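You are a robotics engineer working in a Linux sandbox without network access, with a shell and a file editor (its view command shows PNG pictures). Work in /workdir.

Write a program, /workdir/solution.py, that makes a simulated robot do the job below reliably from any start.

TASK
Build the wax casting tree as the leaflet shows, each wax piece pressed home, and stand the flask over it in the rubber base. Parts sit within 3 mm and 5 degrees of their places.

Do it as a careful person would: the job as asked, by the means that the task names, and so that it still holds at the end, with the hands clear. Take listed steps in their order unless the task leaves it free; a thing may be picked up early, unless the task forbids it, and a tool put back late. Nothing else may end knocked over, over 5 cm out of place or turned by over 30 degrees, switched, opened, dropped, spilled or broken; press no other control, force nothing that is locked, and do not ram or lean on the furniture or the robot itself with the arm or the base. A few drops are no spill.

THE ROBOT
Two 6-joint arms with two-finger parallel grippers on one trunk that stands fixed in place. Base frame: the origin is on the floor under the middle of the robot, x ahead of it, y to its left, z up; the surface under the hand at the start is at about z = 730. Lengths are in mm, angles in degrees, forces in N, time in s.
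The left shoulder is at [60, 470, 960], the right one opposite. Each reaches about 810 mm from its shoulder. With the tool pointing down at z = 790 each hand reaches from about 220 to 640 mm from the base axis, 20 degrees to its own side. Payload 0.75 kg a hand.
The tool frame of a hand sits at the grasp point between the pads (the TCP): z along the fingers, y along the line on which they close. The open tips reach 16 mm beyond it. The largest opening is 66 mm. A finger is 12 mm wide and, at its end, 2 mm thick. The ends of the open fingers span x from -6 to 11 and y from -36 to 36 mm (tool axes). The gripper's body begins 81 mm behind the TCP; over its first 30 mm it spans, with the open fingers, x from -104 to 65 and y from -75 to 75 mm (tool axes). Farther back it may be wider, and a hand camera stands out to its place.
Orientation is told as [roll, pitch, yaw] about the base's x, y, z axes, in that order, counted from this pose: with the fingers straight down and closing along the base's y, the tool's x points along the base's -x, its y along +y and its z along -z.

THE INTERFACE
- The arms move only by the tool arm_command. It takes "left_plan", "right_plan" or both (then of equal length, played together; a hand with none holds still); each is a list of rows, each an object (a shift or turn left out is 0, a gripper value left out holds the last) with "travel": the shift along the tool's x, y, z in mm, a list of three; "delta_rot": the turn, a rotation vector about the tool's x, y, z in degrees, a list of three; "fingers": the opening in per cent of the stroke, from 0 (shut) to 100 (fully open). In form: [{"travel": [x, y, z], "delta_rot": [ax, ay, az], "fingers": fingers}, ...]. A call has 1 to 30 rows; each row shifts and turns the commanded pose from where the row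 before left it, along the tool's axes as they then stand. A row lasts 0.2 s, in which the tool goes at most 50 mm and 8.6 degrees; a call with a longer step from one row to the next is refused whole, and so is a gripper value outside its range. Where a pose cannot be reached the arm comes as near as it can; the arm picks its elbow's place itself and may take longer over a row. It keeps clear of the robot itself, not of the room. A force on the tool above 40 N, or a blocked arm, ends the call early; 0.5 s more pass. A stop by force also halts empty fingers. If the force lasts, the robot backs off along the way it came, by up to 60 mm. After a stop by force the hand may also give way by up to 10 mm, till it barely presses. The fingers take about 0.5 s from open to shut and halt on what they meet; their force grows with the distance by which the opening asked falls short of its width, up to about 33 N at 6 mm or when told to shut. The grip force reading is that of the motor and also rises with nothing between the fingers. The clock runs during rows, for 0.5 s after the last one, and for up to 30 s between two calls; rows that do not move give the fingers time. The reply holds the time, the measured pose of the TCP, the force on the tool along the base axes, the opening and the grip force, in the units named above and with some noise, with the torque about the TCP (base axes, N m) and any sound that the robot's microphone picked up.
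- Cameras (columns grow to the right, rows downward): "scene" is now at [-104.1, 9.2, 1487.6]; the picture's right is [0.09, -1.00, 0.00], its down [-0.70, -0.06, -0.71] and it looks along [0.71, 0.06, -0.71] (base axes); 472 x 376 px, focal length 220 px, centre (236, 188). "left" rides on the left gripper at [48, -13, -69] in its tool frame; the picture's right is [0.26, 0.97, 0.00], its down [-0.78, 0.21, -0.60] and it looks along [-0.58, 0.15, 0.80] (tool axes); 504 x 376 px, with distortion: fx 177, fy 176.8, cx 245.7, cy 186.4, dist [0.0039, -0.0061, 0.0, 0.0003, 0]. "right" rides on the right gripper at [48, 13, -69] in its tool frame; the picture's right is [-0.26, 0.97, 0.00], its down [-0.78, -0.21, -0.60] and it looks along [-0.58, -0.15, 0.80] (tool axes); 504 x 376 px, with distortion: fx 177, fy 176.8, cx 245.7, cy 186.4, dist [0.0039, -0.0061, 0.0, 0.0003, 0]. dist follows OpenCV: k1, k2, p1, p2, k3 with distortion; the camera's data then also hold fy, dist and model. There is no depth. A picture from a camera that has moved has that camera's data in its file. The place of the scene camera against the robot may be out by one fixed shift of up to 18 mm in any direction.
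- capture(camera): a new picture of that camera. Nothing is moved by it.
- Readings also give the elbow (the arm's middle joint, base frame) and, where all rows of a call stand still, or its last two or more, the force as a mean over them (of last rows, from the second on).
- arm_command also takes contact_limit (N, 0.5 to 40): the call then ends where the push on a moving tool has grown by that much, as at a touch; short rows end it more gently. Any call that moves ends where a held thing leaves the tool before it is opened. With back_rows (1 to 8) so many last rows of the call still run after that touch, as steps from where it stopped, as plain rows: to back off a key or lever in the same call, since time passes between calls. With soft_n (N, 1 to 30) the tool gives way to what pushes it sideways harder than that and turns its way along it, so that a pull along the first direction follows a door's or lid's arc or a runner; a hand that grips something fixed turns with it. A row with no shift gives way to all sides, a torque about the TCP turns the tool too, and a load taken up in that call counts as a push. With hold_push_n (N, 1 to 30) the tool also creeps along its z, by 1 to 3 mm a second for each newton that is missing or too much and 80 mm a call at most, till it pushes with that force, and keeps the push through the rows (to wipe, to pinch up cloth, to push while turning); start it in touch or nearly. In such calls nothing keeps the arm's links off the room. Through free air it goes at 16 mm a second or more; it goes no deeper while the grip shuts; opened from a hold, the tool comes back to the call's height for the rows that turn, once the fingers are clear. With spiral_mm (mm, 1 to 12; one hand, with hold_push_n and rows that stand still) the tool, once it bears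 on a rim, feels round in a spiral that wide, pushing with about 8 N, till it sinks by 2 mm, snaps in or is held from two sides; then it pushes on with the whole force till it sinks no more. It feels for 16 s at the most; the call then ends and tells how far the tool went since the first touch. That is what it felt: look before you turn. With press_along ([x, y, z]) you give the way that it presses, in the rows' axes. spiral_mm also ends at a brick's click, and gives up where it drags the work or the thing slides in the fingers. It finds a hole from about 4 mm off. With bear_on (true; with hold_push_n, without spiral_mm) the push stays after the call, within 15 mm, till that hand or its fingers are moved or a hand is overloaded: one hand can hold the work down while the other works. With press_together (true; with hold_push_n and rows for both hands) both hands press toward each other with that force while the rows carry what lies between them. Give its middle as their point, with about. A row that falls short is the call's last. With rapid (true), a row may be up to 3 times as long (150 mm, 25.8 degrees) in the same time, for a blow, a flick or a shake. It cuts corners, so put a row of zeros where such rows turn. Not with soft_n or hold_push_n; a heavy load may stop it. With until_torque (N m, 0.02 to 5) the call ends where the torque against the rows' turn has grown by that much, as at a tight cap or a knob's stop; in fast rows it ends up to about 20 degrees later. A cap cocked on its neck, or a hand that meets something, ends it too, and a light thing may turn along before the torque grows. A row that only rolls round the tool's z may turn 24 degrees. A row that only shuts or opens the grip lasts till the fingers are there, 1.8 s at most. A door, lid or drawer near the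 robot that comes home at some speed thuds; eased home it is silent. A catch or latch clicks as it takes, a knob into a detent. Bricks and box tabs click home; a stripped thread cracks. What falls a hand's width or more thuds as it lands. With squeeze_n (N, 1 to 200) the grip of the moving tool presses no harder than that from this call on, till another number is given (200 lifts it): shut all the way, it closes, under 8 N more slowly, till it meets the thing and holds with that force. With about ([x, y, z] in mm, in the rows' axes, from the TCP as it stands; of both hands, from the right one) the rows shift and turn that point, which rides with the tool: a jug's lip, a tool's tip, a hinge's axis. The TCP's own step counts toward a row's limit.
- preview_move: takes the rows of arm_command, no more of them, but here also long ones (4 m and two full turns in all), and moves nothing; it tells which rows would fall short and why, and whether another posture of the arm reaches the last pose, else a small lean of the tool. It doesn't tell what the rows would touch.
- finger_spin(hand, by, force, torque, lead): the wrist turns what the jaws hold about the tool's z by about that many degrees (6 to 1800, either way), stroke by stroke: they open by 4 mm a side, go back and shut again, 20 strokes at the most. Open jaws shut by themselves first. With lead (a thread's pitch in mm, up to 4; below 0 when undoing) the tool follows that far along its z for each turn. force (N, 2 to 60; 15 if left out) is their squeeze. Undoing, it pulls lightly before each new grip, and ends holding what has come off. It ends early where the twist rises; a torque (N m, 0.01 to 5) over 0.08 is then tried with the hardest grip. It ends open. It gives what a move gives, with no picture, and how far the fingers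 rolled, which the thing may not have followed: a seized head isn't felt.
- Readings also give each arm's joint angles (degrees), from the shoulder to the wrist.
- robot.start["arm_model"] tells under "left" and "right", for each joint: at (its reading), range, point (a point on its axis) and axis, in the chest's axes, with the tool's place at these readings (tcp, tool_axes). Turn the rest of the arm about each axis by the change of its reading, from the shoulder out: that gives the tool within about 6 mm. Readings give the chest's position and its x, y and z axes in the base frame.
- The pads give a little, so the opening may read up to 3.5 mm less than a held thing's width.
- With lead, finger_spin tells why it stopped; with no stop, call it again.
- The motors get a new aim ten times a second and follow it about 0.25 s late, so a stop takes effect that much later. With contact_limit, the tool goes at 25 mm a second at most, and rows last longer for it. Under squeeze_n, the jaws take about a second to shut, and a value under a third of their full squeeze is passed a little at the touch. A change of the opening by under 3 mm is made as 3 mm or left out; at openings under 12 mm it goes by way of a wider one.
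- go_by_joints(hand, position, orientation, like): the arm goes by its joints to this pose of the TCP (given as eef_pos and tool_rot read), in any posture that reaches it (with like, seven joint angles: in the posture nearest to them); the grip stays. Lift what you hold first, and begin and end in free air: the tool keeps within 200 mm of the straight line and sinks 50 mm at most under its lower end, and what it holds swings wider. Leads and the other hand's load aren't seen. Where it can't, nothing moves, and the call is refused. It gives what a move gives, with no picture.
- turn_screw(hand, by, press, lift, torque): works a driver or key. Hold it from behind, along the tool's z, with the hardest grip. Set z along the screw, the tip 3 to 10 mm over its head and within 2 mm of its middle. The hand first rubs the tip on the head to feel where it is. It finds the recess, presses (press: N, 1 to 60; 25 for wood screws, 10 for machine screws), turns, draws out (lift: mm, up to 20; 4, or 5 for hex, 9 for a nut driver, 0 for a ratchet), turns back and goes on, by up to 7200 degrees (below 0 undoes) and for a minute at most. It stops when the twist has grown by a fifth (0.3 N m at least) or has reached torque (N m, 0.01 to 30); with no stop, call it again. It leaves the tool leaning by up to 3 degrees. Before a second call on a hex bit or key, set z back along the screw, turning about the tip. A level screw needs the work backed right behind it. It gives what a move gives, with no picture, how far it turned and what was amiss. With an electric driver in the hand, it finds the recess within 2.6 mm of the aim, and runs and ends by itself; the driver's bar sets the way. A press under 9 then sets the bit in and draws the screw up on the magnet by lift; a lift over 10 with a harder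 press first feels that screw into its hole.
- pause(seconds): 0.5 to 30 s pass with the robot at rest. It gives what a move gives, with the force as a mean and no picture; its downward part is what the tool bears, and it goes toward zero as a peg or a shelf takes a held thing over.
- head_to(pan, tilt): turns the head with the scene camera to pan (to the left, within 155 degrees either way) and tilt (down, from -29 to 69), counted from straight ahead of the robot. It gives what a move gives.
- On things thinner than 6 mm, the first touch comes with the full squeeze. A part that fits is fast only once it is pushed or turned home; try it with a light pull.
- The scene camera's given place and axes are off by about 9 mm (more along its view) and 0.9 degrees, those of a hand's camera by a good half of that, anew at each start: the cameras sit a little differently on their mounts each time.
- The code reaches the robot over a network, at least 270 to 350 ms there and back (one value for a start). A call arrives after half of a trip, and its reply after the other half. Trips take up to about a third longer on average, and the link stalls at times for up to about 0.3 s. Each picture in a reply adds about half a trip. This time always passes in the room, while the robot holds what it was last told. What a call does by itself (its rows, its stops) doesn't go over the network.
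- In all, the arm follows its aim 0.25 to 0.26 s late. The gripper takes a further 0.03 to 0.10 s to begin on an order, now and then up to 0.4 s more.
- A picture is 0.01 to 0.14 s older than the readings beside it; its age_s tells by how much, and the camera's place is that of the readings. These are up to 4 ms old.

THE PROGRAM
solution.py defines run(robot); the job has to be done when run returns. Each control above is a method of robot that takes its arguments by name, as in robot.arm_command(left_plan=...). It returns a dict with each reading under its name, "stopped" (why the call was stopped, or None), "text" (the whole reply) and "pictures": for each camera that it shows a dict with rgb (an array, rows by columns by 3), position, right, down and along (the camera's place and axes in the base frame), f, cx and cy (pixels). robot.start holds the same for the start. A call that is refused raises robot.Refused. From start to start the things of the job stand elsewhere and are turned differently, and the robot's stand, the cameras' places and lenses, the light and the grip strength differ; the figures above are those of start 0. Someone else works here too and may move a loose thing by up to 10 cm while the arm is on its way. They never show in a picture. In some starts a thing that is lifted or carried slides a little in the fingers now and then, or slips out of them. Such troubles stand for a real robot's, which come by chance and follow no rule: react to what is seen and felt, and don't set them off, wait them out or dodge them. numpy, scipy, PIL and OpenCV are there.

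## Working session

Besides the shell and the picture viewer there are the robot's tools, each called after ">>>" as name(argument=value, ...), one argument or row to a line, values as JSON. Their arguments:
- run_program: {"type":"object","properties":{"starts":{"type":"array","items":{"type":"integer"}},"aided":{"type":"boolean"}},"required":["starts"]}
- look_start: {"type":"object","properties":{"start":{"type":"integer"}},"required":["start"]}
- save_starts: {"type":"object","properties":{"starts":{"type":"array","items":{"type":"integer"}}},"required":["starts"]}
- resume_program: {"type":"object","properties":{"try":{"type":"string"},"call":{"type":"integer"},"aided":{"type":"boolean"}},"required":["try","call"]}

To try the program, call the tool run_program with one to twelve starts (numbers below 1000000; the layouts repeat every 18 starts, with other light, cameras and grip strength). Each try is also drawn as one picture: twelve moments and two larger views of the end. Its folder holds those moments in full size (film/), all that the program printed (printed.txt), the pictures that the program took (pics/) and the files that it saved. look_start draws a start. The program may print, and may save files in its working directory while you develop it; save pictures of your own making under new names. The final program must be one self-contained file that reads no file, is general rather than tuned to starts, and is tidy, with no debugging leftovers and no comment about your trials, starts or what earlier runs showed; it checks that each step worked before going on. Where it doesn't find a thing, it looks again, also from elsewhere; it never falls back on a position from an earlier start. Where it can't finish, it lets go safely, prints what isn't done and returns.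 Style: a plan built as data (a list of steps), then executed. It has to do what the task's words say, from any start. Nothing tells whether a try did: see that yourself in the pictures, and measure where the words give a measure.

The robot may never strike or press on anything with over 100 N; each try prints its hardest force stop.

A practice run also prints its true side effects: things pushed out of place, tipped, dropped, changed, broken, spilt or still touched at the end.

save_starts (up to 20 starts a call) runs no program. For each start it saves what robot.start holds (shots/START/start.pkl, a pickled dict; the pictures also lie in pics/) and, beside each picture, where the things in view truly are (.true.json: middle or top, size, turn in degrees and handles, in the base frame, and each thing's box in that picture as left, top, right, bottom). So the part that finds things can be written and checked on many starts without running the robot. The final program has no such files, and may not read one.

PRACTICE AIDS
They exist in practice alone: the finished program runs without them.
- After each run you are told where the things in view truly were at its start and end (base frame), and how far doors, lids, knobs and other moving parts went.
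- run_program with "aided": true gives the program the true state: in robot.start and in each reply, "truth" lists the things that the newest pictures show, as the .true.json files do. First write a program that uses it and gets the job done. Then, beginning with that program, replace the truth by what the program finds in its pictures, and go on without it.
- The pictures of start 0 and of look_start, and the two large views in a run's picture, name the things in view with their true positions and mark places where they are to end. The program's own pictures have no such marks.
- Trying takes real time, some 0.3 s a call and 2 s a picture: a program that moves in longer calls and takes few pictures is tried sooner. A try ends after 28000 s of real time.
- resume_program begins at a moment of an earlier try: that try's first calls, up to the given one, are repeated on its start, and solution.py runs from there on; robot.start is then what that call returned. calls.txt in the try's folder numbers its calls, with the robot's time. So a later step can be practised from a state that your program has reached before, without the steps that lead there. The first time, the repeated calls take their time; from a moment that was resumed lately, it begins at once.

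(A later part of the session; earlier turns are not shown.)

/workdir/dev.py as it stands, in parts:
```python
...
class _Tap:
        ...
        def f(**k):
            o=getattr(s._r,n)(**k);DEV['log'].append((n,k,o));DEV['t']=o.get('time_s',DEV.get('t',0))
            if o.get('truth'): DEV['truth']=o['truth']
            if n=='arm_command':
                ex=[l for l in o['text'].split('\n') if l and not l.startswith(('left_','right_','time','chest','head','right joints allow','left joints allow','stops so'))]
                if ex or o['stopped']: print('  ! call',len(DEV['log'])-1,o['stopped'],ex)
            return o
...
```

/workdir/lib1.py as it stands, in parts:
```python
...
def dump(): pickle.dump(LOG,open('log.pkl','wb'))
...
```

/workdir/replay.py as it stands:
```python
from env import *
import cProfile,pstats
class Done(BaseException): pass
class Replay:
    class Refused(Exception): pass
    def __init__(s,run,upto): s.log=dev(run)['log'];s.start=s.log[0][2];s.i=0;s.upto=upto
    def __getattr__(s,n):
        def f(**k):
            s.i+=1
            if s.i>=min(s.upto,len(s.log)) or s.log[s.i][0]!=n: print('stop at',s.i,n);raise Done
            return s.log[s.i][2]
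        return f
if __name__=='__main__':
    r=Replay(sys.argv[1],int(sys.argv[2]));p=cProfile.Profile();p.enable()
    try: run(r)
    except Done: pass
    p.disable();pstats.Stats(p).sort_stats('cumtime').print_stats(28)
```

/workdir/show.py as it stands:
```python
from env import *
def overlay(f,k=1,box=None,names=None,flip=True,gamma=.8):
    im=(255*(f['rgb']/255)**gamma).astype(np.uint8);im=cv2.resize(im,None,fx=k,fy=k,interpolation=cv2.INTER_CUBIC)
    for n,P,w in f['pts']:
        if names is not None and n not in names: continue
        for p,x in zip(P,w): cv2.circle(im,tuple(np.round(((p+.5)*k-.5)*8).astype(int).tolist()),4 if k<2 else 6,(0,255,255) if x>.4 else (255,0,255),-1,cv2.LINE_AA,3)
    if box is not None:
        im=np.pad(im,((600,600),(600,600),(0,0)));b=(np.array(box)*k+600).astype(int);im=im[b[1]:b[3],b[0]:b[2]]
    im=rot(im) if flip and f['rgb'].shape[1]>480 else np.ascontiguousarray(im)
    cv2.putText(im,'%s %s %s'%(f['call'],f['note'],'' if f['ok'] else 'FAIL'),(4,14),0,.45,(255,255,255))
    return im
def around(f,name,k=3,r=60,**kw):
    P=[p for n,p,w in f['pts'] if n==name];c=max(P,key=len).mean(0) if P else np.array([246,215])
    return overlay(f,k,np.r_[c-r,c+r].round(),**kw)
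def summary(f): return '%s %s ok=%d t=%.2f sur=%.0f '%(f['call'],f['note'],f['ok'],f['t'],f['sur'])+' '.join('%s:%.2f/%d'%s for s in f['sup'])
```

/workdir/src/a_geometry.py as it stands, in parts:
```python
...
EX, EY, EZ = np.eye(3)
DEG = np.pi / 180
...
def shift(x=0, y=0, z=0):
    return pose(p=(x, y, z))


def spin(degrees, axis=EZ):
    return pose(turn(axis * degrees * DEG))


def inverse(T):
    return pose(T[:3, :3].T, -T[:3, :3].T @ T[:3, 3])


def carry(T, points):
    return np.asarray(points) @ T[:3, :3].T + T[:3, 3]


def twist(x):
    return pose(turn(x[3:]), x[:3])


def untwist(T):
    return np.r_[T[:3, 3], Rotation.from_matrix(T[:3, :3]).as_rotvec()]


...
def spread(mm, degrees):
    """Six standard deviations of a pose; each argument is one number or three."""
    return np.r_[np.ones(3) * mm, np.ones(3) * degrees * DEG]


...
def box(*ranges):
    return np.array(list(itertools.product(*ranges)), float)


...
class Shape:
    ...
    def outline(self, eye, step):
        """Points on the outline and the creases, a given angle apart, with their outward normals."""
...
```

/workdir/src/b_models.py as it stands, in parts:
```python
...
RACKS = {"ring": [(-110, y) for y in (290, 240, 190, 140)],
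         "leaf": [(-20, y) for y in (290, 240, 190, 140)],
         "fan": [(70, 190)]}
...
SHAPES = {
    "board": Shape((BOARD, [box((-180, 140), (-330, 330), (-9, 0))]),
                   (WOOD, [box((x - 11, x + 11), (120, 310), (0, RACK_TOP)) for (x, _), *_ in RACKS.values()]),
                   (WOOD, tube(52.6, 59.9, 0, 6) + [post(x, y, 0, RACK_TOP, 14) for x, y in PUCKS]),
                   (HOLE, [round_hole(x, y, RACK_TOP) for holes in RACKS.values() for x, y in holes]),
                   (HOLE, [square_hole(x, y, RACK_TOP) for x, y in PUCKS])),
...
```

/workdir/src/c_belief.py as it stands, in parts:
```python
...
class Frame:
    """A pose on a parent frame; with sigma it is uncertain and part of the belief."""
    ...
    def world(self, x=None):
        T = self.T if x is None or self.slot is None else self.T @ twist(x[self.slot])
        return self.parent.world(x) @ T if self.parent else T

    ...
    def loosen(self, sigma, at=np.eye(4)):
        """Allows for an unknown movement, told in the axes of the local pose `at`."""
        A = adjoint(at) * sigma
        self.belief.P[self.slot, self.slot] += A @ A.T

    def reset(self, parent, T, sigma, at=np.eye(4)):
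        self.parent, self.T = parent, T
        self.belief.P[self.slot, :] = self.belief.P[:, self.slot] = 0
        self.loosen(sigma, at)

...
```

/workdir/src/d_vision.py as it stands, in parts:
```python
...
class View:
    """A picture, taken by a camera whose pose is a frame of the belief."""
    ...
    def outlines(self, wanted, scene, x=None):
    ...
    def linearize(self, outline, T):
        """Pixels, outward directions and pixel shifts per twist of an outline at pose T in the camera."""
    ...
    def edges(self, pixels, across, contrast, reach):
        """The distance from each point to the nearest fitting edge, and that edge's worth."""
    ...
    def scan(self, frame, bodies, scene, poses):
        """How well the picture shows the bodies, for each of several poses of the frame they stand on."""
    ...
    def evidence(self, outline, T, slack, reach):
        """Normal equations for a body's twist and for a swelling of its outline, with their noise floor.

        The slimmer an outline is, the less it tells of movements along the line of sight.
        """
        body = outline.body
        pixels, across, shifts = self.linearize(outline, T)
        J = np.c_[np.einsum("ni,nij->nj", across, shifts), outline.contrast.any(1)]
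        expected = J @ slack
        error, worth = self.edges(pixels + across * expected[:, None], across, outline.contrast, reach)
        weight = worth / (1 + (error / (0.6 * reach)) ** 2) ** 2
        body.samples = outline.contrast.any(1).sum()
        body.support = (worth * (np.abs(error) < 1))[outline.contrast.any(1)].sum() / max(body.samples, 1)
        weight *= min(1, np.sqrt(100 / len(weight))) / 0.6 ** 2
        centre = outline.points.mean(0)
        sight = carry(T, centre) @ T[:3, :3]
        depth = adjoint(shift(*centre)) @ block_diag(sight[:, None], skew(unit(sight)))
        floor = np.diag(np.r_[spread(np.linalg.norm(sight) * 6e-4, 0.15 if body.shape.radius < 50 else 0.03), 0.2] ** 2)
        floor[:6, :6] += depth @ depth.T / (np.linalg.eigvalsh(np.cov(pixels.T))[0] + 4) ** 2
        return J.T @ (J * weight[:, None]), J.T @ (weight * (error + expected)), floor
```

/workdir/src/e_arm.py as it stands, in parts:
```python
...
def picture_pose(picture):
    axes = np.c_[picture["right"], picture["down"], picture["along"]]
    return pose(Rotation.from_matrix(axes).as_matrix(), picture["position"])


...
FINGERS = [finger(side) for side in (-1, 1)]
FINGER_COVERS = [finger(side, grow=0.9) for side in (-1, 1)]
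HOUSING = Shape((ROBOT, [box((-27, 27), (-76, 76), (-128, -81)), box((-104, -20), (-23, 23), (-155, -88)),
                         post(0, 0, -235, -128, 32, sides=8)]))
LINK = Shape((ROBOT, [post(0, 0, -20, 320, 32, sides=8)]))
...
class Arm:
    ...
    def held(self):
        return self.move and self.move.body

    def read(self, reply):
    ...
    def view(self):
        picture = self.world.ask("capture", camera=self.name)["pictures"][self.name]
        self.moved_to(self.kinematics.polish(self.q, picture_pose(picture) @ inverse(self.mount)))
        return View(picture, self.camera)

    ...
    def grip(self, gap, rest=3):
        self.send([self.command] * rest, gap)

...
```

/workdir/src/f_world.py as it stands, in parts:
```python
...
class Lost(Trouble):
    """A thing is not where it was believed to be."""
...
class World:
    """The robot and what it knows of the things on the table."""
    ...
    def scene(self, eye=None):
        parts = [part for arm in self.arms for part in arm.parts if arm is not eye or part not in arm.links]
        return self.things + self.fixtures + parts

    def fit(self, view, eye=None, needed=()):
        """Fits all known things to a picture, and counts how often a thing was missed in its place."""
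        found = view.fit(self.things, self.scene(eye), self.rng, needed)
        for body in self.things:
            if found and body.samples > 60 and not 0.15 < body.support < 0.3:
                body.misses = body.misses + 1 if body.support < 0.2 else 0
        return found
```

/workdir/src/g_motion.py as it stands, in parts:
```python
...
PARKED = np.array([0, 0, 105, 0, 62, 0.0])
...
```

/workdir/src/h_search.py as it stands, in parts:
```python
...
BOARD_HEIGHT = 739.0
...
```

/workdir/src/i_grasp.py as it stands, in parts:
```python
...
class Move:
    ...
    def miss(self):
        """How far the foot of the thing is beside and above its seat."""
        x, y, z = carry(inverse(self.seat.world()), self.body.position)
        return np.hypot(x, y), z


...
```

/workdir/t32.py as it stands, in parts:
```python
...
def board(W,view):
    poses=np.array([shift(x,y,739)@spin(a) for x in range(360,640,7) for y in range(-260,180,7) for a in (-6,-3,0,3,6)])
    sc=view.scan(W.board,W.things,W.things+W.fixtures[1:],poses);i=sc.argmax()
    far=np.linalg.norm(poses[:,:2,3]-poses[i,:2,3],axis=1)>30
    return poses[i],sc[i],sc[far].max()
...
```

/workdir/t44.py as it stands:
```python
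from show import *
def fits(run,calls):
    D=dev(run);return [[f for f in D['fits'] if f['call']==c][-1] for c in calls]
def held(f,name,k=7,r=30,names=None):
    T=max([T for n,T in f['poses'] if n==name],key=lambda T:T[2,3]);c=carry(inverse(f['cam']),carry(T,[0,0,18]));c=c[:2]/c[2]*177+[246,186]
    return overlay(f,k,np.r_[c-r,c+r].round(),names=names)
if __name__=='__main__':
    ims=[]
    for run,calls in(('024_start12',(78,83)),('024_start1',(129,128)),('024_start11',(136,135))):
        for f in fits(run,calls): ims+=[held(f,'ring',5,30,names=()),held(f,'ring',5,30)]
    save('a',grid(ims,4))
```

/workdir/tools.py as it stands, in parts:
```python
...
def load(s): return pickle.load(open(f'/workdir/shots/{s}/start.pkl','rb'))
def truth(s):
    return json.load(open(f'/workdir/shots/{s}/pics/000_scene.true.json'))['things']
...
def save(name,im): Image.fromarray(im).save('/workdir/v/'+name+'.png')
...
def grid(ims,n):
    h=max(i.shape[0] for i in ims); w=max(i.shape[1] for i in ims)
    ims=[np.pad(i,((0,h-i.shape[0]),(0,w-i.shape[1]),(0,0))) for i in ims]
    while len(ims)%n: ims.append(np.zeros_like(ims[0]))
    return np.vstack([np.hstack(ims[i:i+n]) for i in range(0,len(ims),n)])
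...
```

```bash
cd /workdir; cp -r src src_026; cat > t66.py <<'E'
# record the world before each study of a logged run
from replay import *
import env,types,io
G=env.__dict__
def named():
    d={'class:'+k:v for k,v in G.items() if isinstance(v,(type,types.FunctionType))}
    d.update({'shape:'+k:v for k,v in SHAPES.items()});d.update({'f%d'%i:v for i,v in enumerate(FINGERS+FINGER_COVERS+[HOUSING,LINK])});d['PARKED']=PARKED;return d
def dumps(W,*more):
    ids={id(v):k for k,v in named().items()};ids[id(W.robot)]='robot'
    class P(pickle.Pickler):
        def persistent_id(s,o): return ids.get(id(o))
    b=io.BytesIO();P(b).dump((W,*more));return b.getvalue()
def loads(b,robot):
    d={**named(),'robot':robot}
    class U(pickle.Unpickler):
        def persistent_load(s,k): return d.get(k)
    return U(io.BytesIO(b)).load()
if __name__=='__main__':
  for run_ in sys.argv[1:]:
    r=Replay(run_,10000);out=[];o=G['study']
    def st(W,arm,eyes,slack=1.0):
        i=r.i;b=dumps(W,arm,eyes);o(W,arm,eyes,slack);out.append((i,arm.held.name,len(eyes),slack,arm.move.miss(),b))
    G['study']=st
    try: G['run'](r)
    except Done: pass
    G['study']=o;pickle.dump(out,open('st/studies_%s.pkl'%run_,'wb'));print(run_,len(out),r.i)
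E
export OMP_NUM_THREADS=1 OPENBLAS_NUM_THREADS=1
(python3 t66.py 026_start38 026_start24 > o1.txt 2>&1 &  python3 t66.py 026_start22 026_start29 > o2.txt 2>&1; wait); grep -v Done o1.txt o2.txt; ls -la st | tail
```

```text
o1.txt:Trying again: the ring does not go in.
o1.txt:Trying again: the flask does not go in.
o1.txt:Trying again: the flask does not go in.
o1.txt:026_start38 107 889
o1.txt:Trying again: no way to take the green to its place.
o1.txt:Trying again: no way to take the green to its place.
o1.txt:Trying again: no way to take the green to its place.
o1.txt:Trying again: no way to take the green to its place.
o1.txt:Trying again: no way to take the green to its place.
o1.txt:Giving up: no way to take the green to its place. Not done: press the green tier into the red one; press the leaves into the green cups; press the fan into the top; leave the tree square to the board; stand the flask in the base; take the hands clear.
o1.txt:026_start24 15 193
o2.txt:026_start22 58 619
o2.txt:Trying again: the green is not where it was.
o2.txt:Trying again: the green is not where it was.
o2.txt:026_start29 69 692
-rw-r--r--  1 agent agent  7530950 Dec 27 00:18 ring_hover.pkl
-rw-r--r--  1 agent agent  9245187 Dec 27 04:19 studies_026_start22.pkl
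-rw-r--r--  1 agent agent  2392300 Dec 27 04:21 studies_026_start24.pkl
-rw-r--r--  1 agent agent 10999625 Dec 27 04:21 studies_026_start29.pkl
-rw-r--r--  1 agent agent 17055512 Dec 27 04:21 studies_026_start38.pkl
-rw-r--r--  1 agent agent 25411458 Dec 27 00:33 survey_1827.pkl
-rw-r--r--  1 agent agent 25411952 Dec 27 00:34 survey_2019.pkl
-rw-r--r--  1 agent agent 25411970 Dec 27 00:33 survey_2026.pkl
-rw-r--r--  1 agent agent 25412195 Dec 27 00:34 survey_2149.pkl
-rw-r--r--  1 agent agent 25412560 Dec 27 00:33 survey_2444.pkl
```

```bash
cd /workdir; cat > t67.py <<'E'
from t66 import *
def variant(name):
    if name=='old': return study
    def new(world, arm, eyes, slack=1.0):
        body=arm.held;flat=body.name in RACKS
        views=[(eye, eye.view()) for eye in eyes]
        for sigma in SIG[name]:
            body.loosen(spread((sigma[0],0.2,sigma[0]),(0.4,sigma[1],0.1 if flat else sigma[1]/4)),arm.move.grip.frame)
            res=[(world.fit(view, eye, [body]), body.support, body.samples, getattr(body,'foot',(1,0))) for eye, view in views]
            found=any(r[0] for r in res)
            if found and all((s>0.5 or n<40) and (name[-1]!='f' or f[0]>0.45 or f[1]<10) for _,s,n,f in res): return
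        if not found: raise Lost(body)
    return new
SIG={'w':[(2,6),(4,12),(6,15)],'wf':[(2,6),(4,12),(6,15)],'nf':[(1,2),(2.5,7),(5,15)],'mf':[(1.2,4),(3,10),(5,15)]}
_ev=View.evidence
def ev(s,outline,T,slack,reach):
    r=_ev(s,outline,T,slack,reach);b=outline.body
    if b.name in RACKS:
        pixels,across,shifts=s.linearize(outline,T);J=np.c_[np.einsum("ni,nij->nj",across,shifts),outline.contrast.any(1)]
        e,w=s.edges(pixels+across*(J@slack)[:,None],across,outline.contrast,reach);m=outline.contrast.any(1)&(outline.points[:,2]<14)
        b.foot=((w*(np.abs(e)<1))[m].mean() if m.any() else 1,m.sum())
    return r
View.evidence=ev
def one(r,c,f,slip=None,seed=0):
    i,name,n,slack,miss,b=c;r.i=i;W,arm,eyes=loads(b,r);W.rng=np.random.default_rng(seed);body=arm.held
    if slip is not None: g=arm.move.grip.frame;body.T=body.T@g@twist(slip)@inverse(g)
    try: f(W,arm,eyes,slack)
    except Lost: return np.full(6,99.)
    x=untwist(inverse(arm.move.seat.world()@spin(arm.move.turn))@body.world());x[3:]/=DEG;return x
if __name__=='__main__':
  names=sys.argv[2].split(',');rng=np.random.default_rng(1);E={k:[] for k in names}
  for run_ in sys.argv[1].split(','):
    r=Replay(run_,10000);C=pickle.load(open('st/studies_%s.pkl'%run_,'rb'))
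    for c in C:
        if c[1] in RACKS and c[2]==2 and c[3]==1 and c[4][1]>20 and not (run_[-2:]=='38' and 120<c[0]<225):
            ref=one(r,c,variant('wf'));line='%s %d %s'%(run_[-2:],c[0],c[1])
            slips=[None]+[np.array([rng.normal()*2,0,rng.normal()*2,0,rng.choice([-1,1])*a*DEG,0]) for a in (7,12,22)]
            for k in names:
                e=[np.linalg.norm((one(r,c,variant(k),s,1)-ref)[:2]) for s in slips];E[k].append(e);line+=' | %s '%k+' '.join('%.1f'%v for v in e)
            print(line,flush=True)
  for k in names: e=np.array(E[k]);print(k,'median',np.median(e,0),'>1mm',(e>1).mean(0))
E
export OMP_NUM_THREADS=1 OPENBLAS_NUM_THREADS=1
(python3 t67.py 026_start38,026_start24 old,w,nf,mf > o1.txt 2>&1 &  python3 t67.py 026_start22,026_start29 old,w,nf,mf > o2.txt 2>&1; wait); cat o1.txt o2.txt
```

```text
38 89 ring | old 0.0 0.1 6.2 6.2 | w 0.0 0.1 0.1 0.1 | nf 0.0 0.1 0.1 0.1 | mf 0.1 0.0 0.1 0.1
38 113 ring | old 4.9 6.9 0.1 12.8 | w 0.1 6.8 0.0 12.7 | nf 0.2 0.4 0.1 12.4 | mf 0.2 0.5 0.0 12.6
38 241 ring | old 0.1 5.2 5.2 5.1 | w 0.0 0.1 5.2 9.4 | nf 0.1 0.1 0.1 5.2 | mf 0.0 0.1 0.1 0.1
38 268 ring | old 0.2 0.2 0.6 7.2 | w 0.0 0.4 1.0 7.4 | nf 0.2 0.1 1.1 0.3 | mf 0.1 0.1 1.3 0.2
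38 327 leaf | old 0.0 0.1 0.2 0.0 | w 0.0 0.0 0.1 0.2 | nf 0.0 0.0 0.1 0.2 | mf 0.0 0.0 0.1 0.1
38 358 leaf | old 0.0 0.1 0.3 0.2 | w 0.0 0.1 0.1 0.2 | nf 0.0 0.1 0.3 0.2 | mf 0.0 0.0 0.2 0.2
38 387 leaf | old 0.0 0.5 3.1 0.2 | w 0.0 0.1 2.5 0.2 | nf 0.1 0.5 0.2 0.0 | mf 0.0 0.4 0.2 0.1
38 416 leaf | old 0.0 0.2 0.3 0.3 | w 0.1 0.0 0.1 0.1 | nf 0.1 0.1 0.4 0.4 | mf 0.1 0.1 0.3 0.6
38 443 fan | old 0.0 0.1 0.1 0.1 | w 0.0 0.0 0.1 0.0 | nf 0.0 0.1 0.0 0.0 | mf 0.0 0.1 0.1 0.0
24 91 ring | old 0.1 0.2 1.6 10.2 | w 0.0 0.1 0.0 8.1 | nf 0.0 0.2 1.6 0.1 | mf 0.0 0.1 1.4 0.1
24 120 ring | old 0.0 0.0 6.3 10.1 | w 0.0 0.0 0.0 10.6 | nf 0.0 0.0 0.4 2.0 | mf 0.0 0.0 0.0 12.7
24 147 ring | old 0.0 0.2 3.4 9.9 | w 0.0 0.0 3.2 10.0 | nf 0.0 0.1 0.0 10.0 | mf 0.0 0.1 0.0 0.1
24 176 ring | old 0.0 0.1 6.4 13.2 | w 0.0 0.0 4.8 8.6 | nf 0.0 0.1 0.2 0.2 | mf 0.1 0.0 0.1 0.1
old median [0.03 0.18 1.63 6.19] >1mm [0.08 0.15 0.54 0.62]
w median [0.03 0.07 0.13 7.37] >1mm [0.   0.08 0.31 0.54]
nf median [0.03 0.09 0.16 0.23] >1mm [0.   0.   0.15 0.31]
mf median [0.05 0.08 0.09 0.13] >1mm [0.   0.   0.15 0.15]
22 118 ring | old 0.2 0.4 0.8 8.8 | w 0.1 0.0 0.2 7.3 | nf 0.1 0.4 0.7 0.0 | mf 0.1 0.0 0.1 0.0
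22 152 ring | old 0.0 0.2 2.8 8.6 | w 0.0 0.0 0.1 2.9 | nf 0.0 0.2 0.2 0.0 | mf 0.0 0.1 0.2 0.1
22 181 ring | old 0.2 2.8 5.3 9.5 | w 0.0 0.2 0.1 9.9 | nf 0.2 0.3 0.4 0.1 | mf 0.1 0.7 0.2 8.9
22 215 ring | old 0.2 0.2 4.5 8.7 | w 0.1 0.1 0.1 1.7 | nf 0.2 0.1 0.2 0.3 | mf 0.1 0.1 0.4 0.2
22 276 leaf | old 0.0 0.0 0.1 2.7 | w 0.1 0.1 0.1 0.1 | nf 0.0 0.0 0.2 0.2 | mf 0.1 0.0 0.1 0.2
22 314 leaf | old 0.0 5.2 0.3 7.9 | w 0.0 0.0 0.0 7.7 | nf 0.1 5.2 0.0 7.9 | mf 0.0 5.2 0.2 7.8
22 344 leaf | old 0.0 0.1 0.2 8.8 | w 0.0 0.1 0.1 8.0 | nf 0.0 0.1 0.1 7.8 | mf 0.0 0.1 0.1 7.4
22 371 leaf | old 0.1 0.4 0.5 0.2 | w 0.0 0.1 0.0 8.1 | nf 0.1 0.5 0.3 0.5 | mf 0.1 0.1 0.4 0.2
22 403 leaf | old 0.1 0.1 0.2 0.3 | w 0.0 0.0 0.1 0.1 | nf 0.0 0.1 0.0 0.1 | mf 0.1 0.0 0.1 0.0
22 438 leaf | old 0.0 0.1 2.0 0.1 | w 0.0 0.0 0.2 0.1 | nf 0.0 0.1 1.6 0.1 | mf 0.0 0.1 0.3 0.2
22 472 fan | old 0.0 0.3 6.3 10.7 | w 0.1 0.0 0.0 10.0 | nf 0.0 0.3 0.1 0.2 | mf 0.0 0.1 0.2 0.2
29 77 ring | old 0.1 0.3 1.1 9.7 | w 0.0 0.1 0.5 3.4 | nf 0.1 0.3 0.1 0.8 | mf 0.1 0.1 0.3 0.8
29 108 ring | old 0.1 0.2 1.4 10.4 | w 0.0 0.1 0.1 14.8 | nf 0.1 0.1 0.2 11.7 | mf 0.1 0.0 0.2 0.1
29 140 ring | old 0.1 0.2 0.4 15.0 | w 0.1 0.1 0.0 16.4 | nf 0.1 0.3 0.4 13.2 | mf 0.1 0.1 0.1 18.6
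29 173 ring | old 0.1 0.2 5.8 9.9 | w 0.1 0.0 0.0 8.2 | nf 0.1 0.2 0.6 10.0 | mf 0.1 0.1 0.3 14.2
29 205 ring | old 0.0 0.7 0.9 9.8 | w 0.0 0.1 0.2 10.6 | nf 0.1 0.7 0.8 10.7 | mf 0.1 0.3 0.4 10.7
29 318 leaf | old 0.0 0.4 0.2 0.3 | w 0.0 0.0 0.1 0.3 | nf 0.0 0.3 0.2 0.0 | mf 0.0 0.4 0.2 0.1
29 348 leaf | old 0.0 0.2 0.1 0.0 | w 0.0 0.0 0.2 0.0 | nf 0.0 0.1 0.1 0.0 | mf 0.1 0.0 0.3 0.1
29 379 leaf | old 0.1 0.1 0.1 9.1 | w 0.0 0.1 0.1 0.3 | nf 0.0 0.1 0.1 0.3 | mf 0.0 0.1 0.1 0.5
29 411 leaf | old 0.0 0.3 0.1 6.5 | w 0.0 0.0 0.0 0.4 | nf 0.0 0.3 0.3 0.6 | mf 0.0 0.3 0.5 0.4
29 442 leaf | old 0.1 0.3 0.2 0.2 | w 0.0 0.1 0.1 0.2 | nf 0.1 0.3 0.6 0.3 | mf 0.1 0.2 0.3 0.1
29 470 leaf | old 0.1 0.2 0.5 10.8 | w 0.1 0.1 0.1 0.1 | nf 0.1 0.2 0.5 0.3 | mf 0.1 0.1 0.2 0.1
29 500 fan | old 0.1 0.3 0.6 0.1 | w 0.0 0.1 0.1 0.1 | nf 0.0 0.4 0.7 0.1 | mf 0.0 0.3 0.2 0.4
29 529 fan | old 0.0 0.8 2.0 10.3 | w 0.0 0.0 0.2 5.8 | nf 0.1 0.8 2.1 0.1 | mf 0.1 0.1 0.5 0.1
old median [0.07 0.25 0.57 8.72] >1mm [0.   0.08 0.38 0.71]
w median [0.03 0.06 0.08 3.17] >1mm [0.   0.   0.   0.58]
nf median [0.06 0.25 0.28 0.27] >1mm [0.   0.04 0.08 0.25]
mf median [0.06 0.1  0.23 0.18] >1mm [0.   0.04 0.   0.25]
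```

```bash
cd /workdir; python3 - <<'E'
s=open('t67.py').read()
s=s.replace("""        for sigma in SIG[name]:
""","""        for stage,sigma in enumerate(SIG[name]):
            if name[0]=='s' and stage in SCAN[name]:
                G=arm.move.grip.frame;slides=G@SL@inverse(G);sc=0
                for eye,view in views:
                    if view.outlines([body],world.scene(eye)): sc=sc+view.scan(body,[body],world.scene(eye),body.world()@slides)
                body.T=body.T@slides[np.argmax(sc-0.0005*np.abs(GR).sum(1))]
""").replace("_ev=View","""GR=box(range(-7,8),range(-7,8),range(-42,43,3));SL=np.array([shift(x,0,z)@spin(a,EY) for x,z,a in GR])
SIG|={'s1f':[(1.2,4),(1.2,4),(5,15)],'s2f':[(1.2,4),(3,10),(1.2,4)],'s3f':[(1.2,4),(1.2,4),(1.2,4)]};SCAN={'s1f':[1],'s2f':[2],'s3f':[1,2]}
_ev=View""")
open('t67.py','w').write(s)
E
export OMP_NUM_THREADS=1 OPENBLAS_NUM_THREADS=1
(python3 t67.py 026_start38,026_start24 s1f,s2f,s3f > o1.txt 2>&1 &  python3 t67.py 026_start22,026_start29 s1f,s2f,s3f > o2.txt 2>&1; wait); grep -h -E " [1-9][0-9]*\.[0-9]( |$)|median" o1.txt o2.txt
```

```text
38 268 ring | s1f 0.1 0.1 0.1 0.2 | s2f 0.1 0.3 1.3 0.4 | s3f 0.1 0.2 0.1 0.2
24 91 ring | s1f 0.0 0.1 1.4 0.0 | s2f 0.0 0.1 1.4 0.1 | s3f 0.0 0.1 1.4 0.0
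s1f median [0.05 0.07 0.12 0.09] >1mm [0.   0.   0.08 0.  ]
s2f median [0.05 0.08 0.09 0.11] >1mm [0.   0.   0.15 0.  ]
s3f median [0.05 0.09 0.12 0.09] >1mm [0.   0.   0.08 0.  ]
22 314 leaf | s1f 0.0 5.2 0.0 7.8 | s2f 0.0 5.2 0.2 7.8 | s3f 0.0 5.2 0.0 7.8
s1f median [0.06 0.09 0.21 0.18] >1mm [0.   0.04 0.   0.04]
s2f median [0.06 0.1  0.23 0.17] >1mm [0.   0.04 0.   0.04]
s3f median [0.06 0.09 0.21 0.18] >1mm [0.   0.04 0.   0.04]
```

```bash
cd /workdir; grep -n "" runs/026_start22/trace.txt | sed -n '1,22p' | cut -c1-200; grep "^\[3[0-9][0-9] " runs/026_start22/trace.txt | cut -c1-200 | sed -n '1,24p'; cat > t63.py <<'E'
from t44 import *
D=dev('026_start22')
ims=[]
for c in (315,345,372):
    f=[f for f in D['fits'] if f['call']==c][-1]
    T=max([T for n,T in f['poses'] if n=='leaf'],key=lambda T:T[2,3]);p=carry(inverse(f['cam']),carry(T,[0,0,12]));p=p[:2]/p[2]*177+[246,186];r=60
    ims+=[overlay(f,4,np.r_[p-r,p+r].round())]
f=[f for f in D['fits'] if f['call']==14][-1]
ims+=[overlay(f,4,[200,150,330,270],names=())]
save('a',grid(ims,2))
E
python3 t63.py
```

```text
1:[0 0s] === step 0 find the board cpu 1
2:[11 28s] === step 1 find the tiers and the flask cpu 6
3:[11 28s] STASH
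4:[16 44s]  inspect flask [-103.  -42.   70.] False [ 0. -0. -0. -0. -0.  0.] world [ 513.9 -179.5  803.3] sup 0.00/0
5:[20 55s]  inspect flask [-106.  -45.   70.] False [ 0. -0.  0. -0. -0.  0.] world [ 515.6 -179.5  801.2] sup 0.00/0
6:[24 65s]  inspect flask [ -22. -105.   70.] False [ 0. -0. -0.  0. -0.  0.] world [ 514.8 -182.1  801.5] sup 0.00/0
7:[28 75s]  inspect flask [ 32. -33.  70.] False [  25.   -25.     0.    -0.    -0.  -168.5] world [ 542.2 -205.   802.2] sup 0.06/172
8:[32 85s]  inspect flask [-88. 141.  70.] False [ -98.   128.     0.    -0.    -0.  -114.7] world [421.7 -49.9 801.9] sup 0.05/169
9:[36 95s]  inspect flask [-64. 135.  70.] False [ -98.   128.    -0.    -0.     0.  -114.7] world [422.7 -48.4 801.8] sup 0.05/169
10:[40 109s]  inspect flask [-31. 276.  70.] False [ -98.   128.     0.     0.    -0.  -114.7] world [419.8 -47.3 805.8] sup 0.05/169
11:[44 119s]  inspect flask [-169.    9.   70.] True [-174.4    7.2    3.1   -0.7    0.  -143.2] world [ 345.6 -167.8  809.9] sup 0.69/204
12:[48 131s]  inspect green [  68. -150.   13.] True [  51.1 -144.4   -0.2    0.6   -0.   178.8] world [ 574.9 -315.6  762.8] sup 0.74/306
13:[52 143s]  inspect red [  58. -302.   13.] True [  47.6 -295.8    0.3    1.2    0.3  176.1] world [ 574.5 -466.7  759. ] sup 0.68/412
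14:[52 143s] === step 2 press the red tier into the base cpu 34
15:[52 143s] STASH
16:[52 143s] PICK right red at [  47.6 -295.8    0.3] tilt 35 askew 0 to [ 0.  0. 13.]    cpu 34
17:[54 150s]   confirm red sup 0.67/306 moved [-0.3 -0.2 -0.  -0.2  0.1  0.1] sur 4
18:[56 154s]   confirm red sup 0.67/415 moved [-0.1  0.   0.1 -0.1  0.1  0. ] sur 4
19:[58 157s]   confirm red sup 0.75/408 moved [-0.   0.1  0.1 -0.   0.1 -0. ] sur 2
20:[61 163s]  shut: off [ 0.6  0.  -0.4  0.2 -0.  -0.3] gap 12.4 F [11. -4.  3.]
21:[63 166s]   study [(63, 1, 1)] sup 0.73/358 at [-296.5  -49.9   11.    -0.4    0.5   85.8] sd [0.87 0.38 0.55] slip [ 0.8 -0.1  0.1 -0.4 -0.  -0.2]
22:[63 166s]  held: gap 12.4 slip [ 0.8 -0.1  0.1 -0.4 -0.  -0.2] F [ 7. -2. -1.]
[300 666s]   confirm leaf sup 0.92/130 moved [-0.  -0.   0.   0.1 -0.  -0.2] sur 8
[302 669s]   confirm leaf sup 0.76/132 moved [-0.  -0.   0.1  0.  -0.   0. ] sur 6
[304 672s]   confirm leaf sup 0.85/124 moved [-0. -0.  0. -0.  0. -0.] sur 5
[309 680s]  shut: off [ 0.3 -0.2  0.1  0.4  0.  -0.3] gap 3.7 F [-7. -5.  3.]
[311 684s]   study [(311, 1, 1)] sup 0.79/54 at [ -4.6 172.5 -53.    1.5  -0.6   0.3] sd [0.73 1.31 0.76] slip [ 0.2  0.   0.2 -0.2 -2.2 -0.1]
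[311 684s]  held: gap 3.7 slip [ 0.2  0.   0.2 -0.2 -2.2 -0.1] F [ 8.  6. -2.]
[314 699s]   observer True [-143.   43.   97.] own [-11. -83.  97.]
[316 699s]   study [(315, 1, 7), (316, 1, 12)] sup 0.85/79 at [-3.4  0.9 34.5  0.6  0.1 -0.2] sd [0.23 0.23 0.17] slip [ 0.6  0.3  0.1 -0.  -2.6 -0.5]
[319 703s]   study [(318, 1, 9), (319, 1, 6)] sup 0.79/76 at [-0.3 -1.5 17.1 -0.1 -0.1  0.1] sd [0.19 0.19 0.15] slip [ 0.4  0.3 -0.  -0.  -2.4 -0.6]
[324 712s]   lower True (-0.3 -1.5|17.1|2) (0.5 1.2|15.9|2) (0.5 0.8|14.7|3) (-0.3 0.1|12.7|4) (0.6 0.3|11.1|5) (-0.1 0.1|9.0|4)
[325 716s]   enter True 4~: (-0.3 -0.3|1.0|2) []
[327 719s]   push 8: (-0.1 -0.1|0.6|6) 12: (-0.1 0.5|-0.3|13) ['snap']
[331 725s]   confirm leaf sup 0.71/147 moved [ 0.1  0.7 -0.1  0.4 -0.3  0.2] sur 13
[331 725s]  released leaf at [-0.1 -0.1 -0.1  0.4 -0.3 -0.2] sup 0.71/147 base [-0.5  0.6 -0.1  0.   0.1  2.5]
[331 725s] STASH
[331 725s] PICK left leaf at [-19.8 240.3   4.7] tilt 42 askew 0 to [-110.  240.    5.] relay   cpu 72
[334 738s]   confirm leaf sup 0.88/111 moved [-0.1 -0.1  0.  -0.   0.   0.1] sur 7
[336 741s]   confirm leaf sup 0.92/132 moved [ 0.1 -0.   0.   0.  -0.   0.1] sur 4
[338 745s]   confirm leaf sup 0.93/130 moved [ 0.  -0.1 -0.  -0.1  0.1  0.1] sur 6
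[339 748s]  shut: off [-0.2 -0.7 -0.   0.1 -0.2 -0. ] gap 3.7 F [ 1. -1.  0.]
[341 751s]   study [(341, 1, 2)] sup 0.94/68 at [88.6  0.1 21.  -1.5  0.5  0.6] sd [0.28 1.26 0.64] slip [-0.2 -0.1  0.1  0.1 -1.1  0.3]
[341 751s]  held: gap 3.7 slip [-0.2 -0.1  0.1  0.1 -1.1  0.3] F [ 2. -1. -1.]
[344 766s]   observer True [-105.  -47.   54.] own [-14.  87.  99.]
[346 766s]   study [(345, 1, 9), (346, 1, 2)] sup 0.84/66 at [ 0.1 -0.6 36.   0.2 -0.   0.2] sd [0.23 0.3  0.19] slip [ 0.4 -0.   0.3 -0.2 -0.6  0.5]Traceback (most recent call last):
  File "/workdir/t63.py", line 7, in <module>
    ims+=[overlay(f,4,np.r_[p-r,p+r].round())]
          ~~~~~~~^^^^^^^^^^^^^^^^^^^^^^^^^^^^
  File "/workdir/show.py", line 10, in overlay
    cv2.putText(im,'%s %s %s'%(f['call'],f['note'],'' if f['ok'] else 'FAIL'),(4,14),0,.45,(255,255,255))
    ~~~~~~~~~~~^^^^^^^^^^^^^^^^^^^^^^^^^^^^^^^^^^^^^^^^^^^^^^^^^^^^^^^^^^^^^^^^^^^^^^^^^^^^^^^^^^^^^^^^^^
cv2.error: OpenCV(4.12.0) :-1: error: (-5:Bad argument) in function 'putText'
> Overload resolution failed:
>  - Layout of the output array img is incompatible with cv::Mat
>  - Expected Ptr<cv::UMat> for argument 'img'
```

View /workdir/v/a.png

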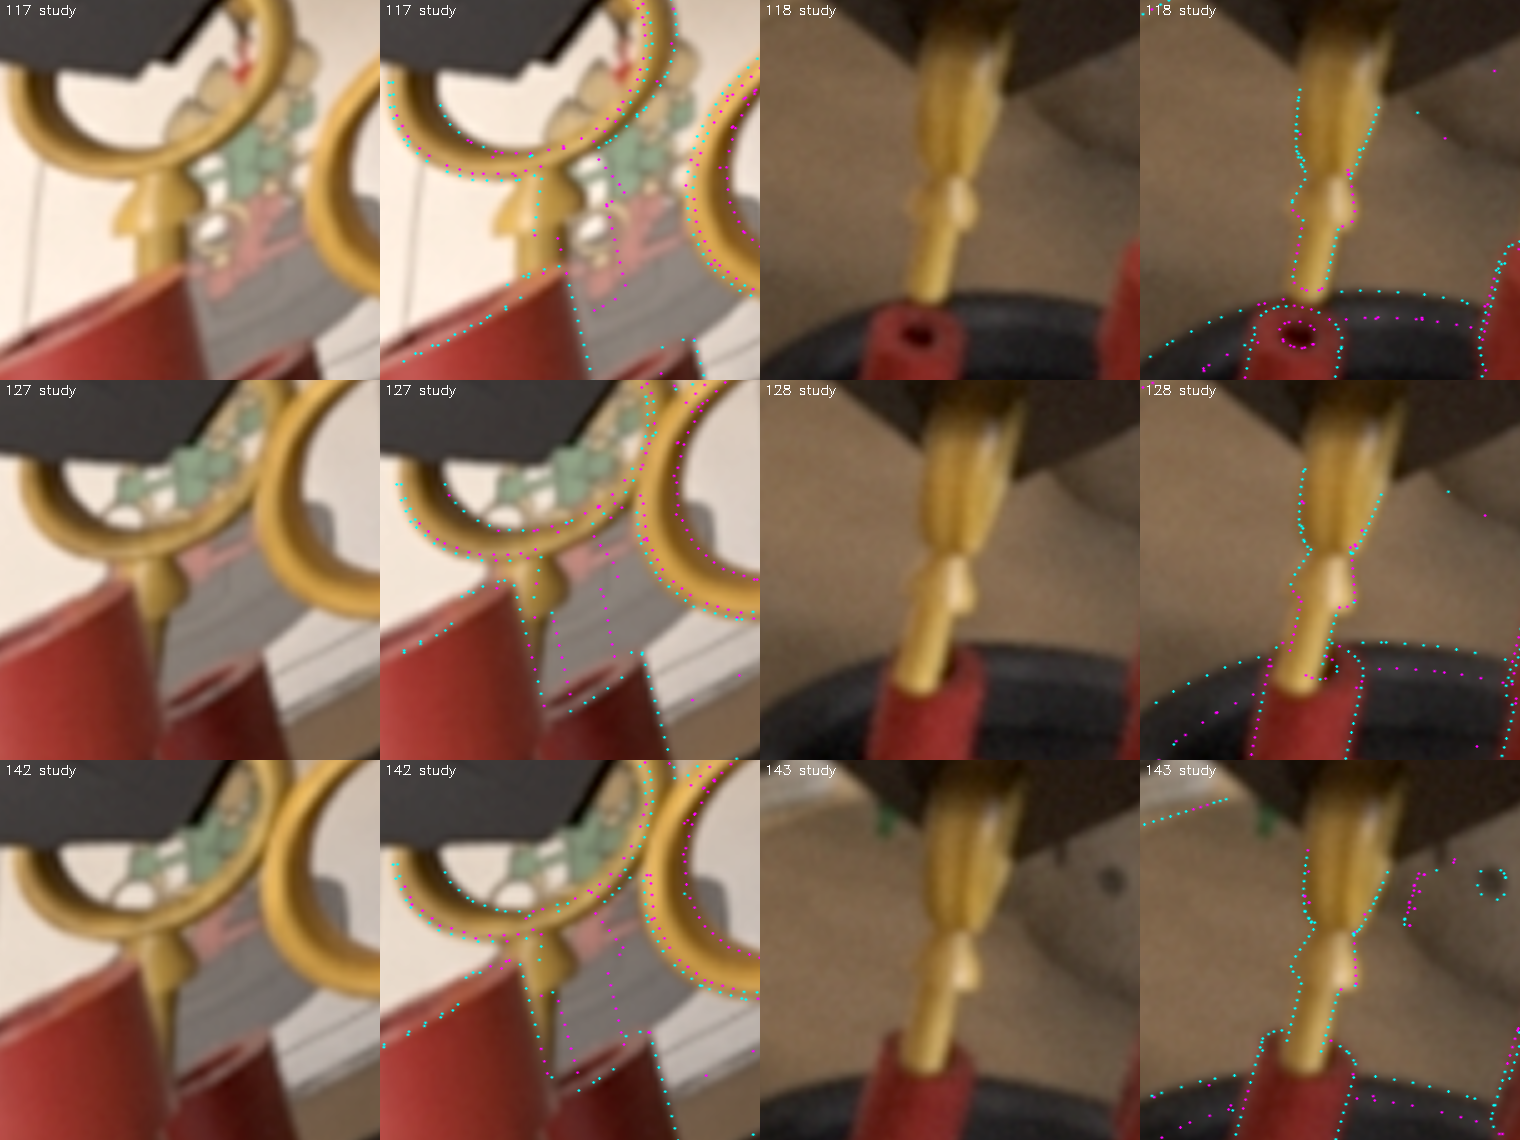

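```bash
cd /workdir; cat > t63.py <<'E'
from t44 import *
D=dev('026_start22')
ims=[]
f=[f for f in D['fits'] if f['call']==315][-1]
P=max([p for n,p,w in f['pts'] if n=='leaf'],key=len);p=P.mean(0);r=60
ims+=[overlay(f,4,np.r_[p-r,p+r].round())]
f=[f for f in D['fits'] if f['call']==14][-1]
ims+=[overlay(f,5,[200,150,360,250],names=())]
save('a',grid(ims,2))
E
python3 t63.py
```

```text
(no output)
```

View /workdir/v/a.png

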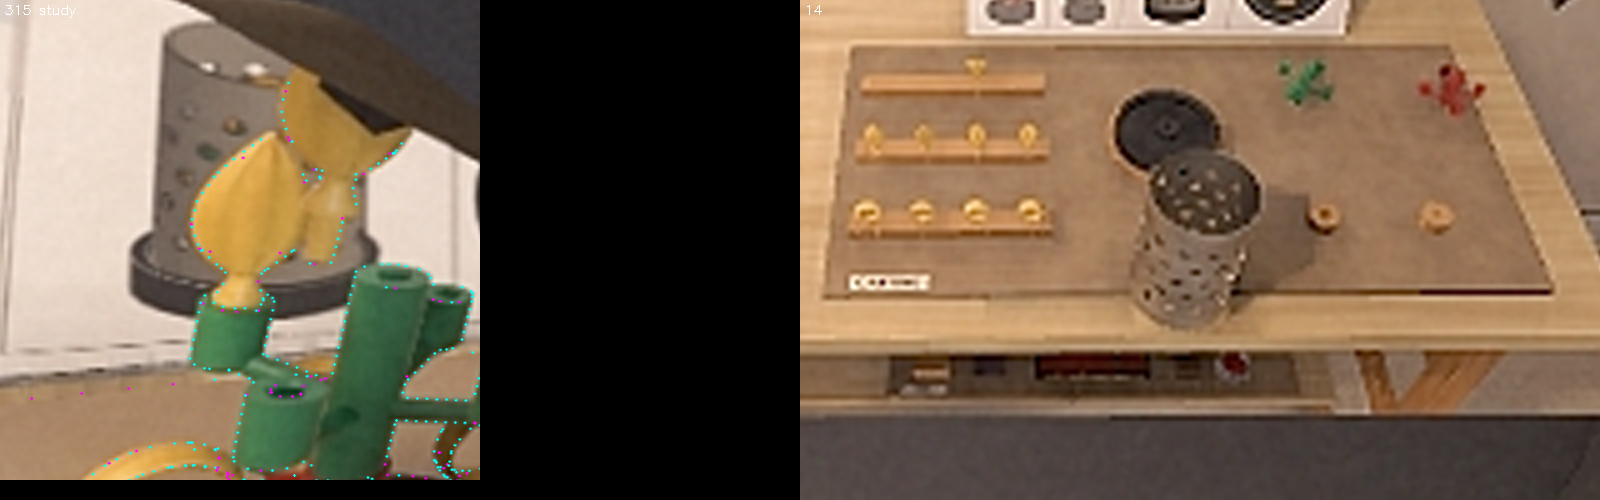

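```bash
cd /workdir; ls shots; ls runs | tr '\n' ' '; cat > t68.py <<'E'
# dataset of head pictures: fit the board, keep the snapshot and the flask's true place
from t66 import *
from tools import load,truth
class R0:
    class Refused(Exception): pass
def make(start,pic,things):
    r=R0();r.start=start;W=World(r)
    kit=[W.board,W.base]+[p for n in RACKS for p in W.stock[n]];fur=[W.body(n,W.board,np.eye(4)) for n in('table','leaflet')]
    poses=np.array([shift(x,y,BOARD_HEIGHT)@spin(yaw) for x,y,yaw in box(range(340,680,7),range(-300,240,7),(-8,-4,0,4,8))])
    W.head=Frame(W.belief,None,picture_pose(pic),spread((10,10,16),0.8));view=View(pic,W.head);W.board.T=poses[len(poses)//2]
    W.board.reset(None,poses[view.scan(W.board,kit,kit+fur,poses).argmax()],spread((25,25,4),(0.1,0.1,2)))
    if not view.fit(kit,kit+fur,W.rng,[W.board]): return None
    W.things,W.fixtures=kit,W.fixtures+fur
    c={t['name'].split()[0]:np.array(t.get('centre',t.get('middle',[0,0,0]))) for t in things}
    if 'steel' not in c or 'rubber' not in c: return None
    return dumps(W),pic,(c['steel']-c['rubber'])[:2]
if __name__=='__main__':
    out=[]
    for p in sorted(glob.glob('runs/02[2-6]_*/dev.pkl')):
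        n=p.split('/')[1]
        try: D=dev(n)
        except Exception as e: print(n,e);continue
        L=[(i,l) for i,l in enumerate(D['log'][:16]) if l[0]=='capture' and 'scene' in l[2]['pictures']]
        if not L: continue
        i,l=L[-1];th=l[2].get('truth') or []
        m=make(D['log'][0][2],l[2]['pictures']['scene'],th);print(n,i,m and m[2])
        if m: out.append((n,*m))
    for s in sorted(map(int,[d.split('/')[1] for d in glob.glob('shots/*/start.pkl')])):
        S=load(s);m=make(S,S['pictures']['scene'],truth(s));print(s,m and m[2])
        if m: out.append(('s%d'%s,*m))
    pickle.dump(out,open('st/heads.pkl','wb'))
E
export OMP_NUM_THREADS=1 OPENBLAS_NUM_THREADS=1; python3 t68.py 2>&1 | tr '\n' ';'
```

```text
0
1
10
11
12
13
14
15
16
17
2
3
4
5
6
7
8
9
002_start1 003_start0 004_start15 005_start15 005_start3 006_start14 007_start14 007_start32 007_start50 008_start12 008_start30 009_start12 010_start12 011_start12 012_start12 013_start12 014_start12 015_start12 016_start12 017_start12 018_start12 019_start12 020_start12 021_start1 021_start10 021_start13 021_start17 021_start3 021_start4 021_start5 021_start7 022_start1 022_start10 022_start17 022_start3 022_start4 023_start12 024_start1 024_start11 024_start12 024_start26 024_start32 024_start7 025_start1 025_start12 025_start26 025_start32 026_start22 026_start24 026_start29 026_start38 022_start1 3 None;022_start10 3 None;022_start17 3 None;022_start3 3 None;022_start4 3 [-174.    9.];023_start12 Ran out of input;024_start1 14 None;024_start11 14 [-158.   19.];024_start12 14 None;024_start26 14 None;024_start32 14 None;024_start7 14 None;025_start1 14 None;025_start12 14 None;025_start26 14 None;025_start32 14 None;026_start22 14 [-174.    9.];026_start24 14 None;026_start29 14 [-158.   19.];026_start38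 14 None;0 [  18. -157.];1 [  42. -158.];2 [  -4. -199.];3 [  74. -167.];4 [-174.    9.];5 [  11. -299.];6 [  39. -280.];7 [  -3. -260.];8 [   9. -221.];9 [  -5. -239.];10 [  30. -285.];11 [-158.   19.];12 [  -6. -177.];13 [  31. -133.];14 [  69. -280.];15 [-133.  -20.];16 [ -11. -285.];17 [  13. -303.];
```

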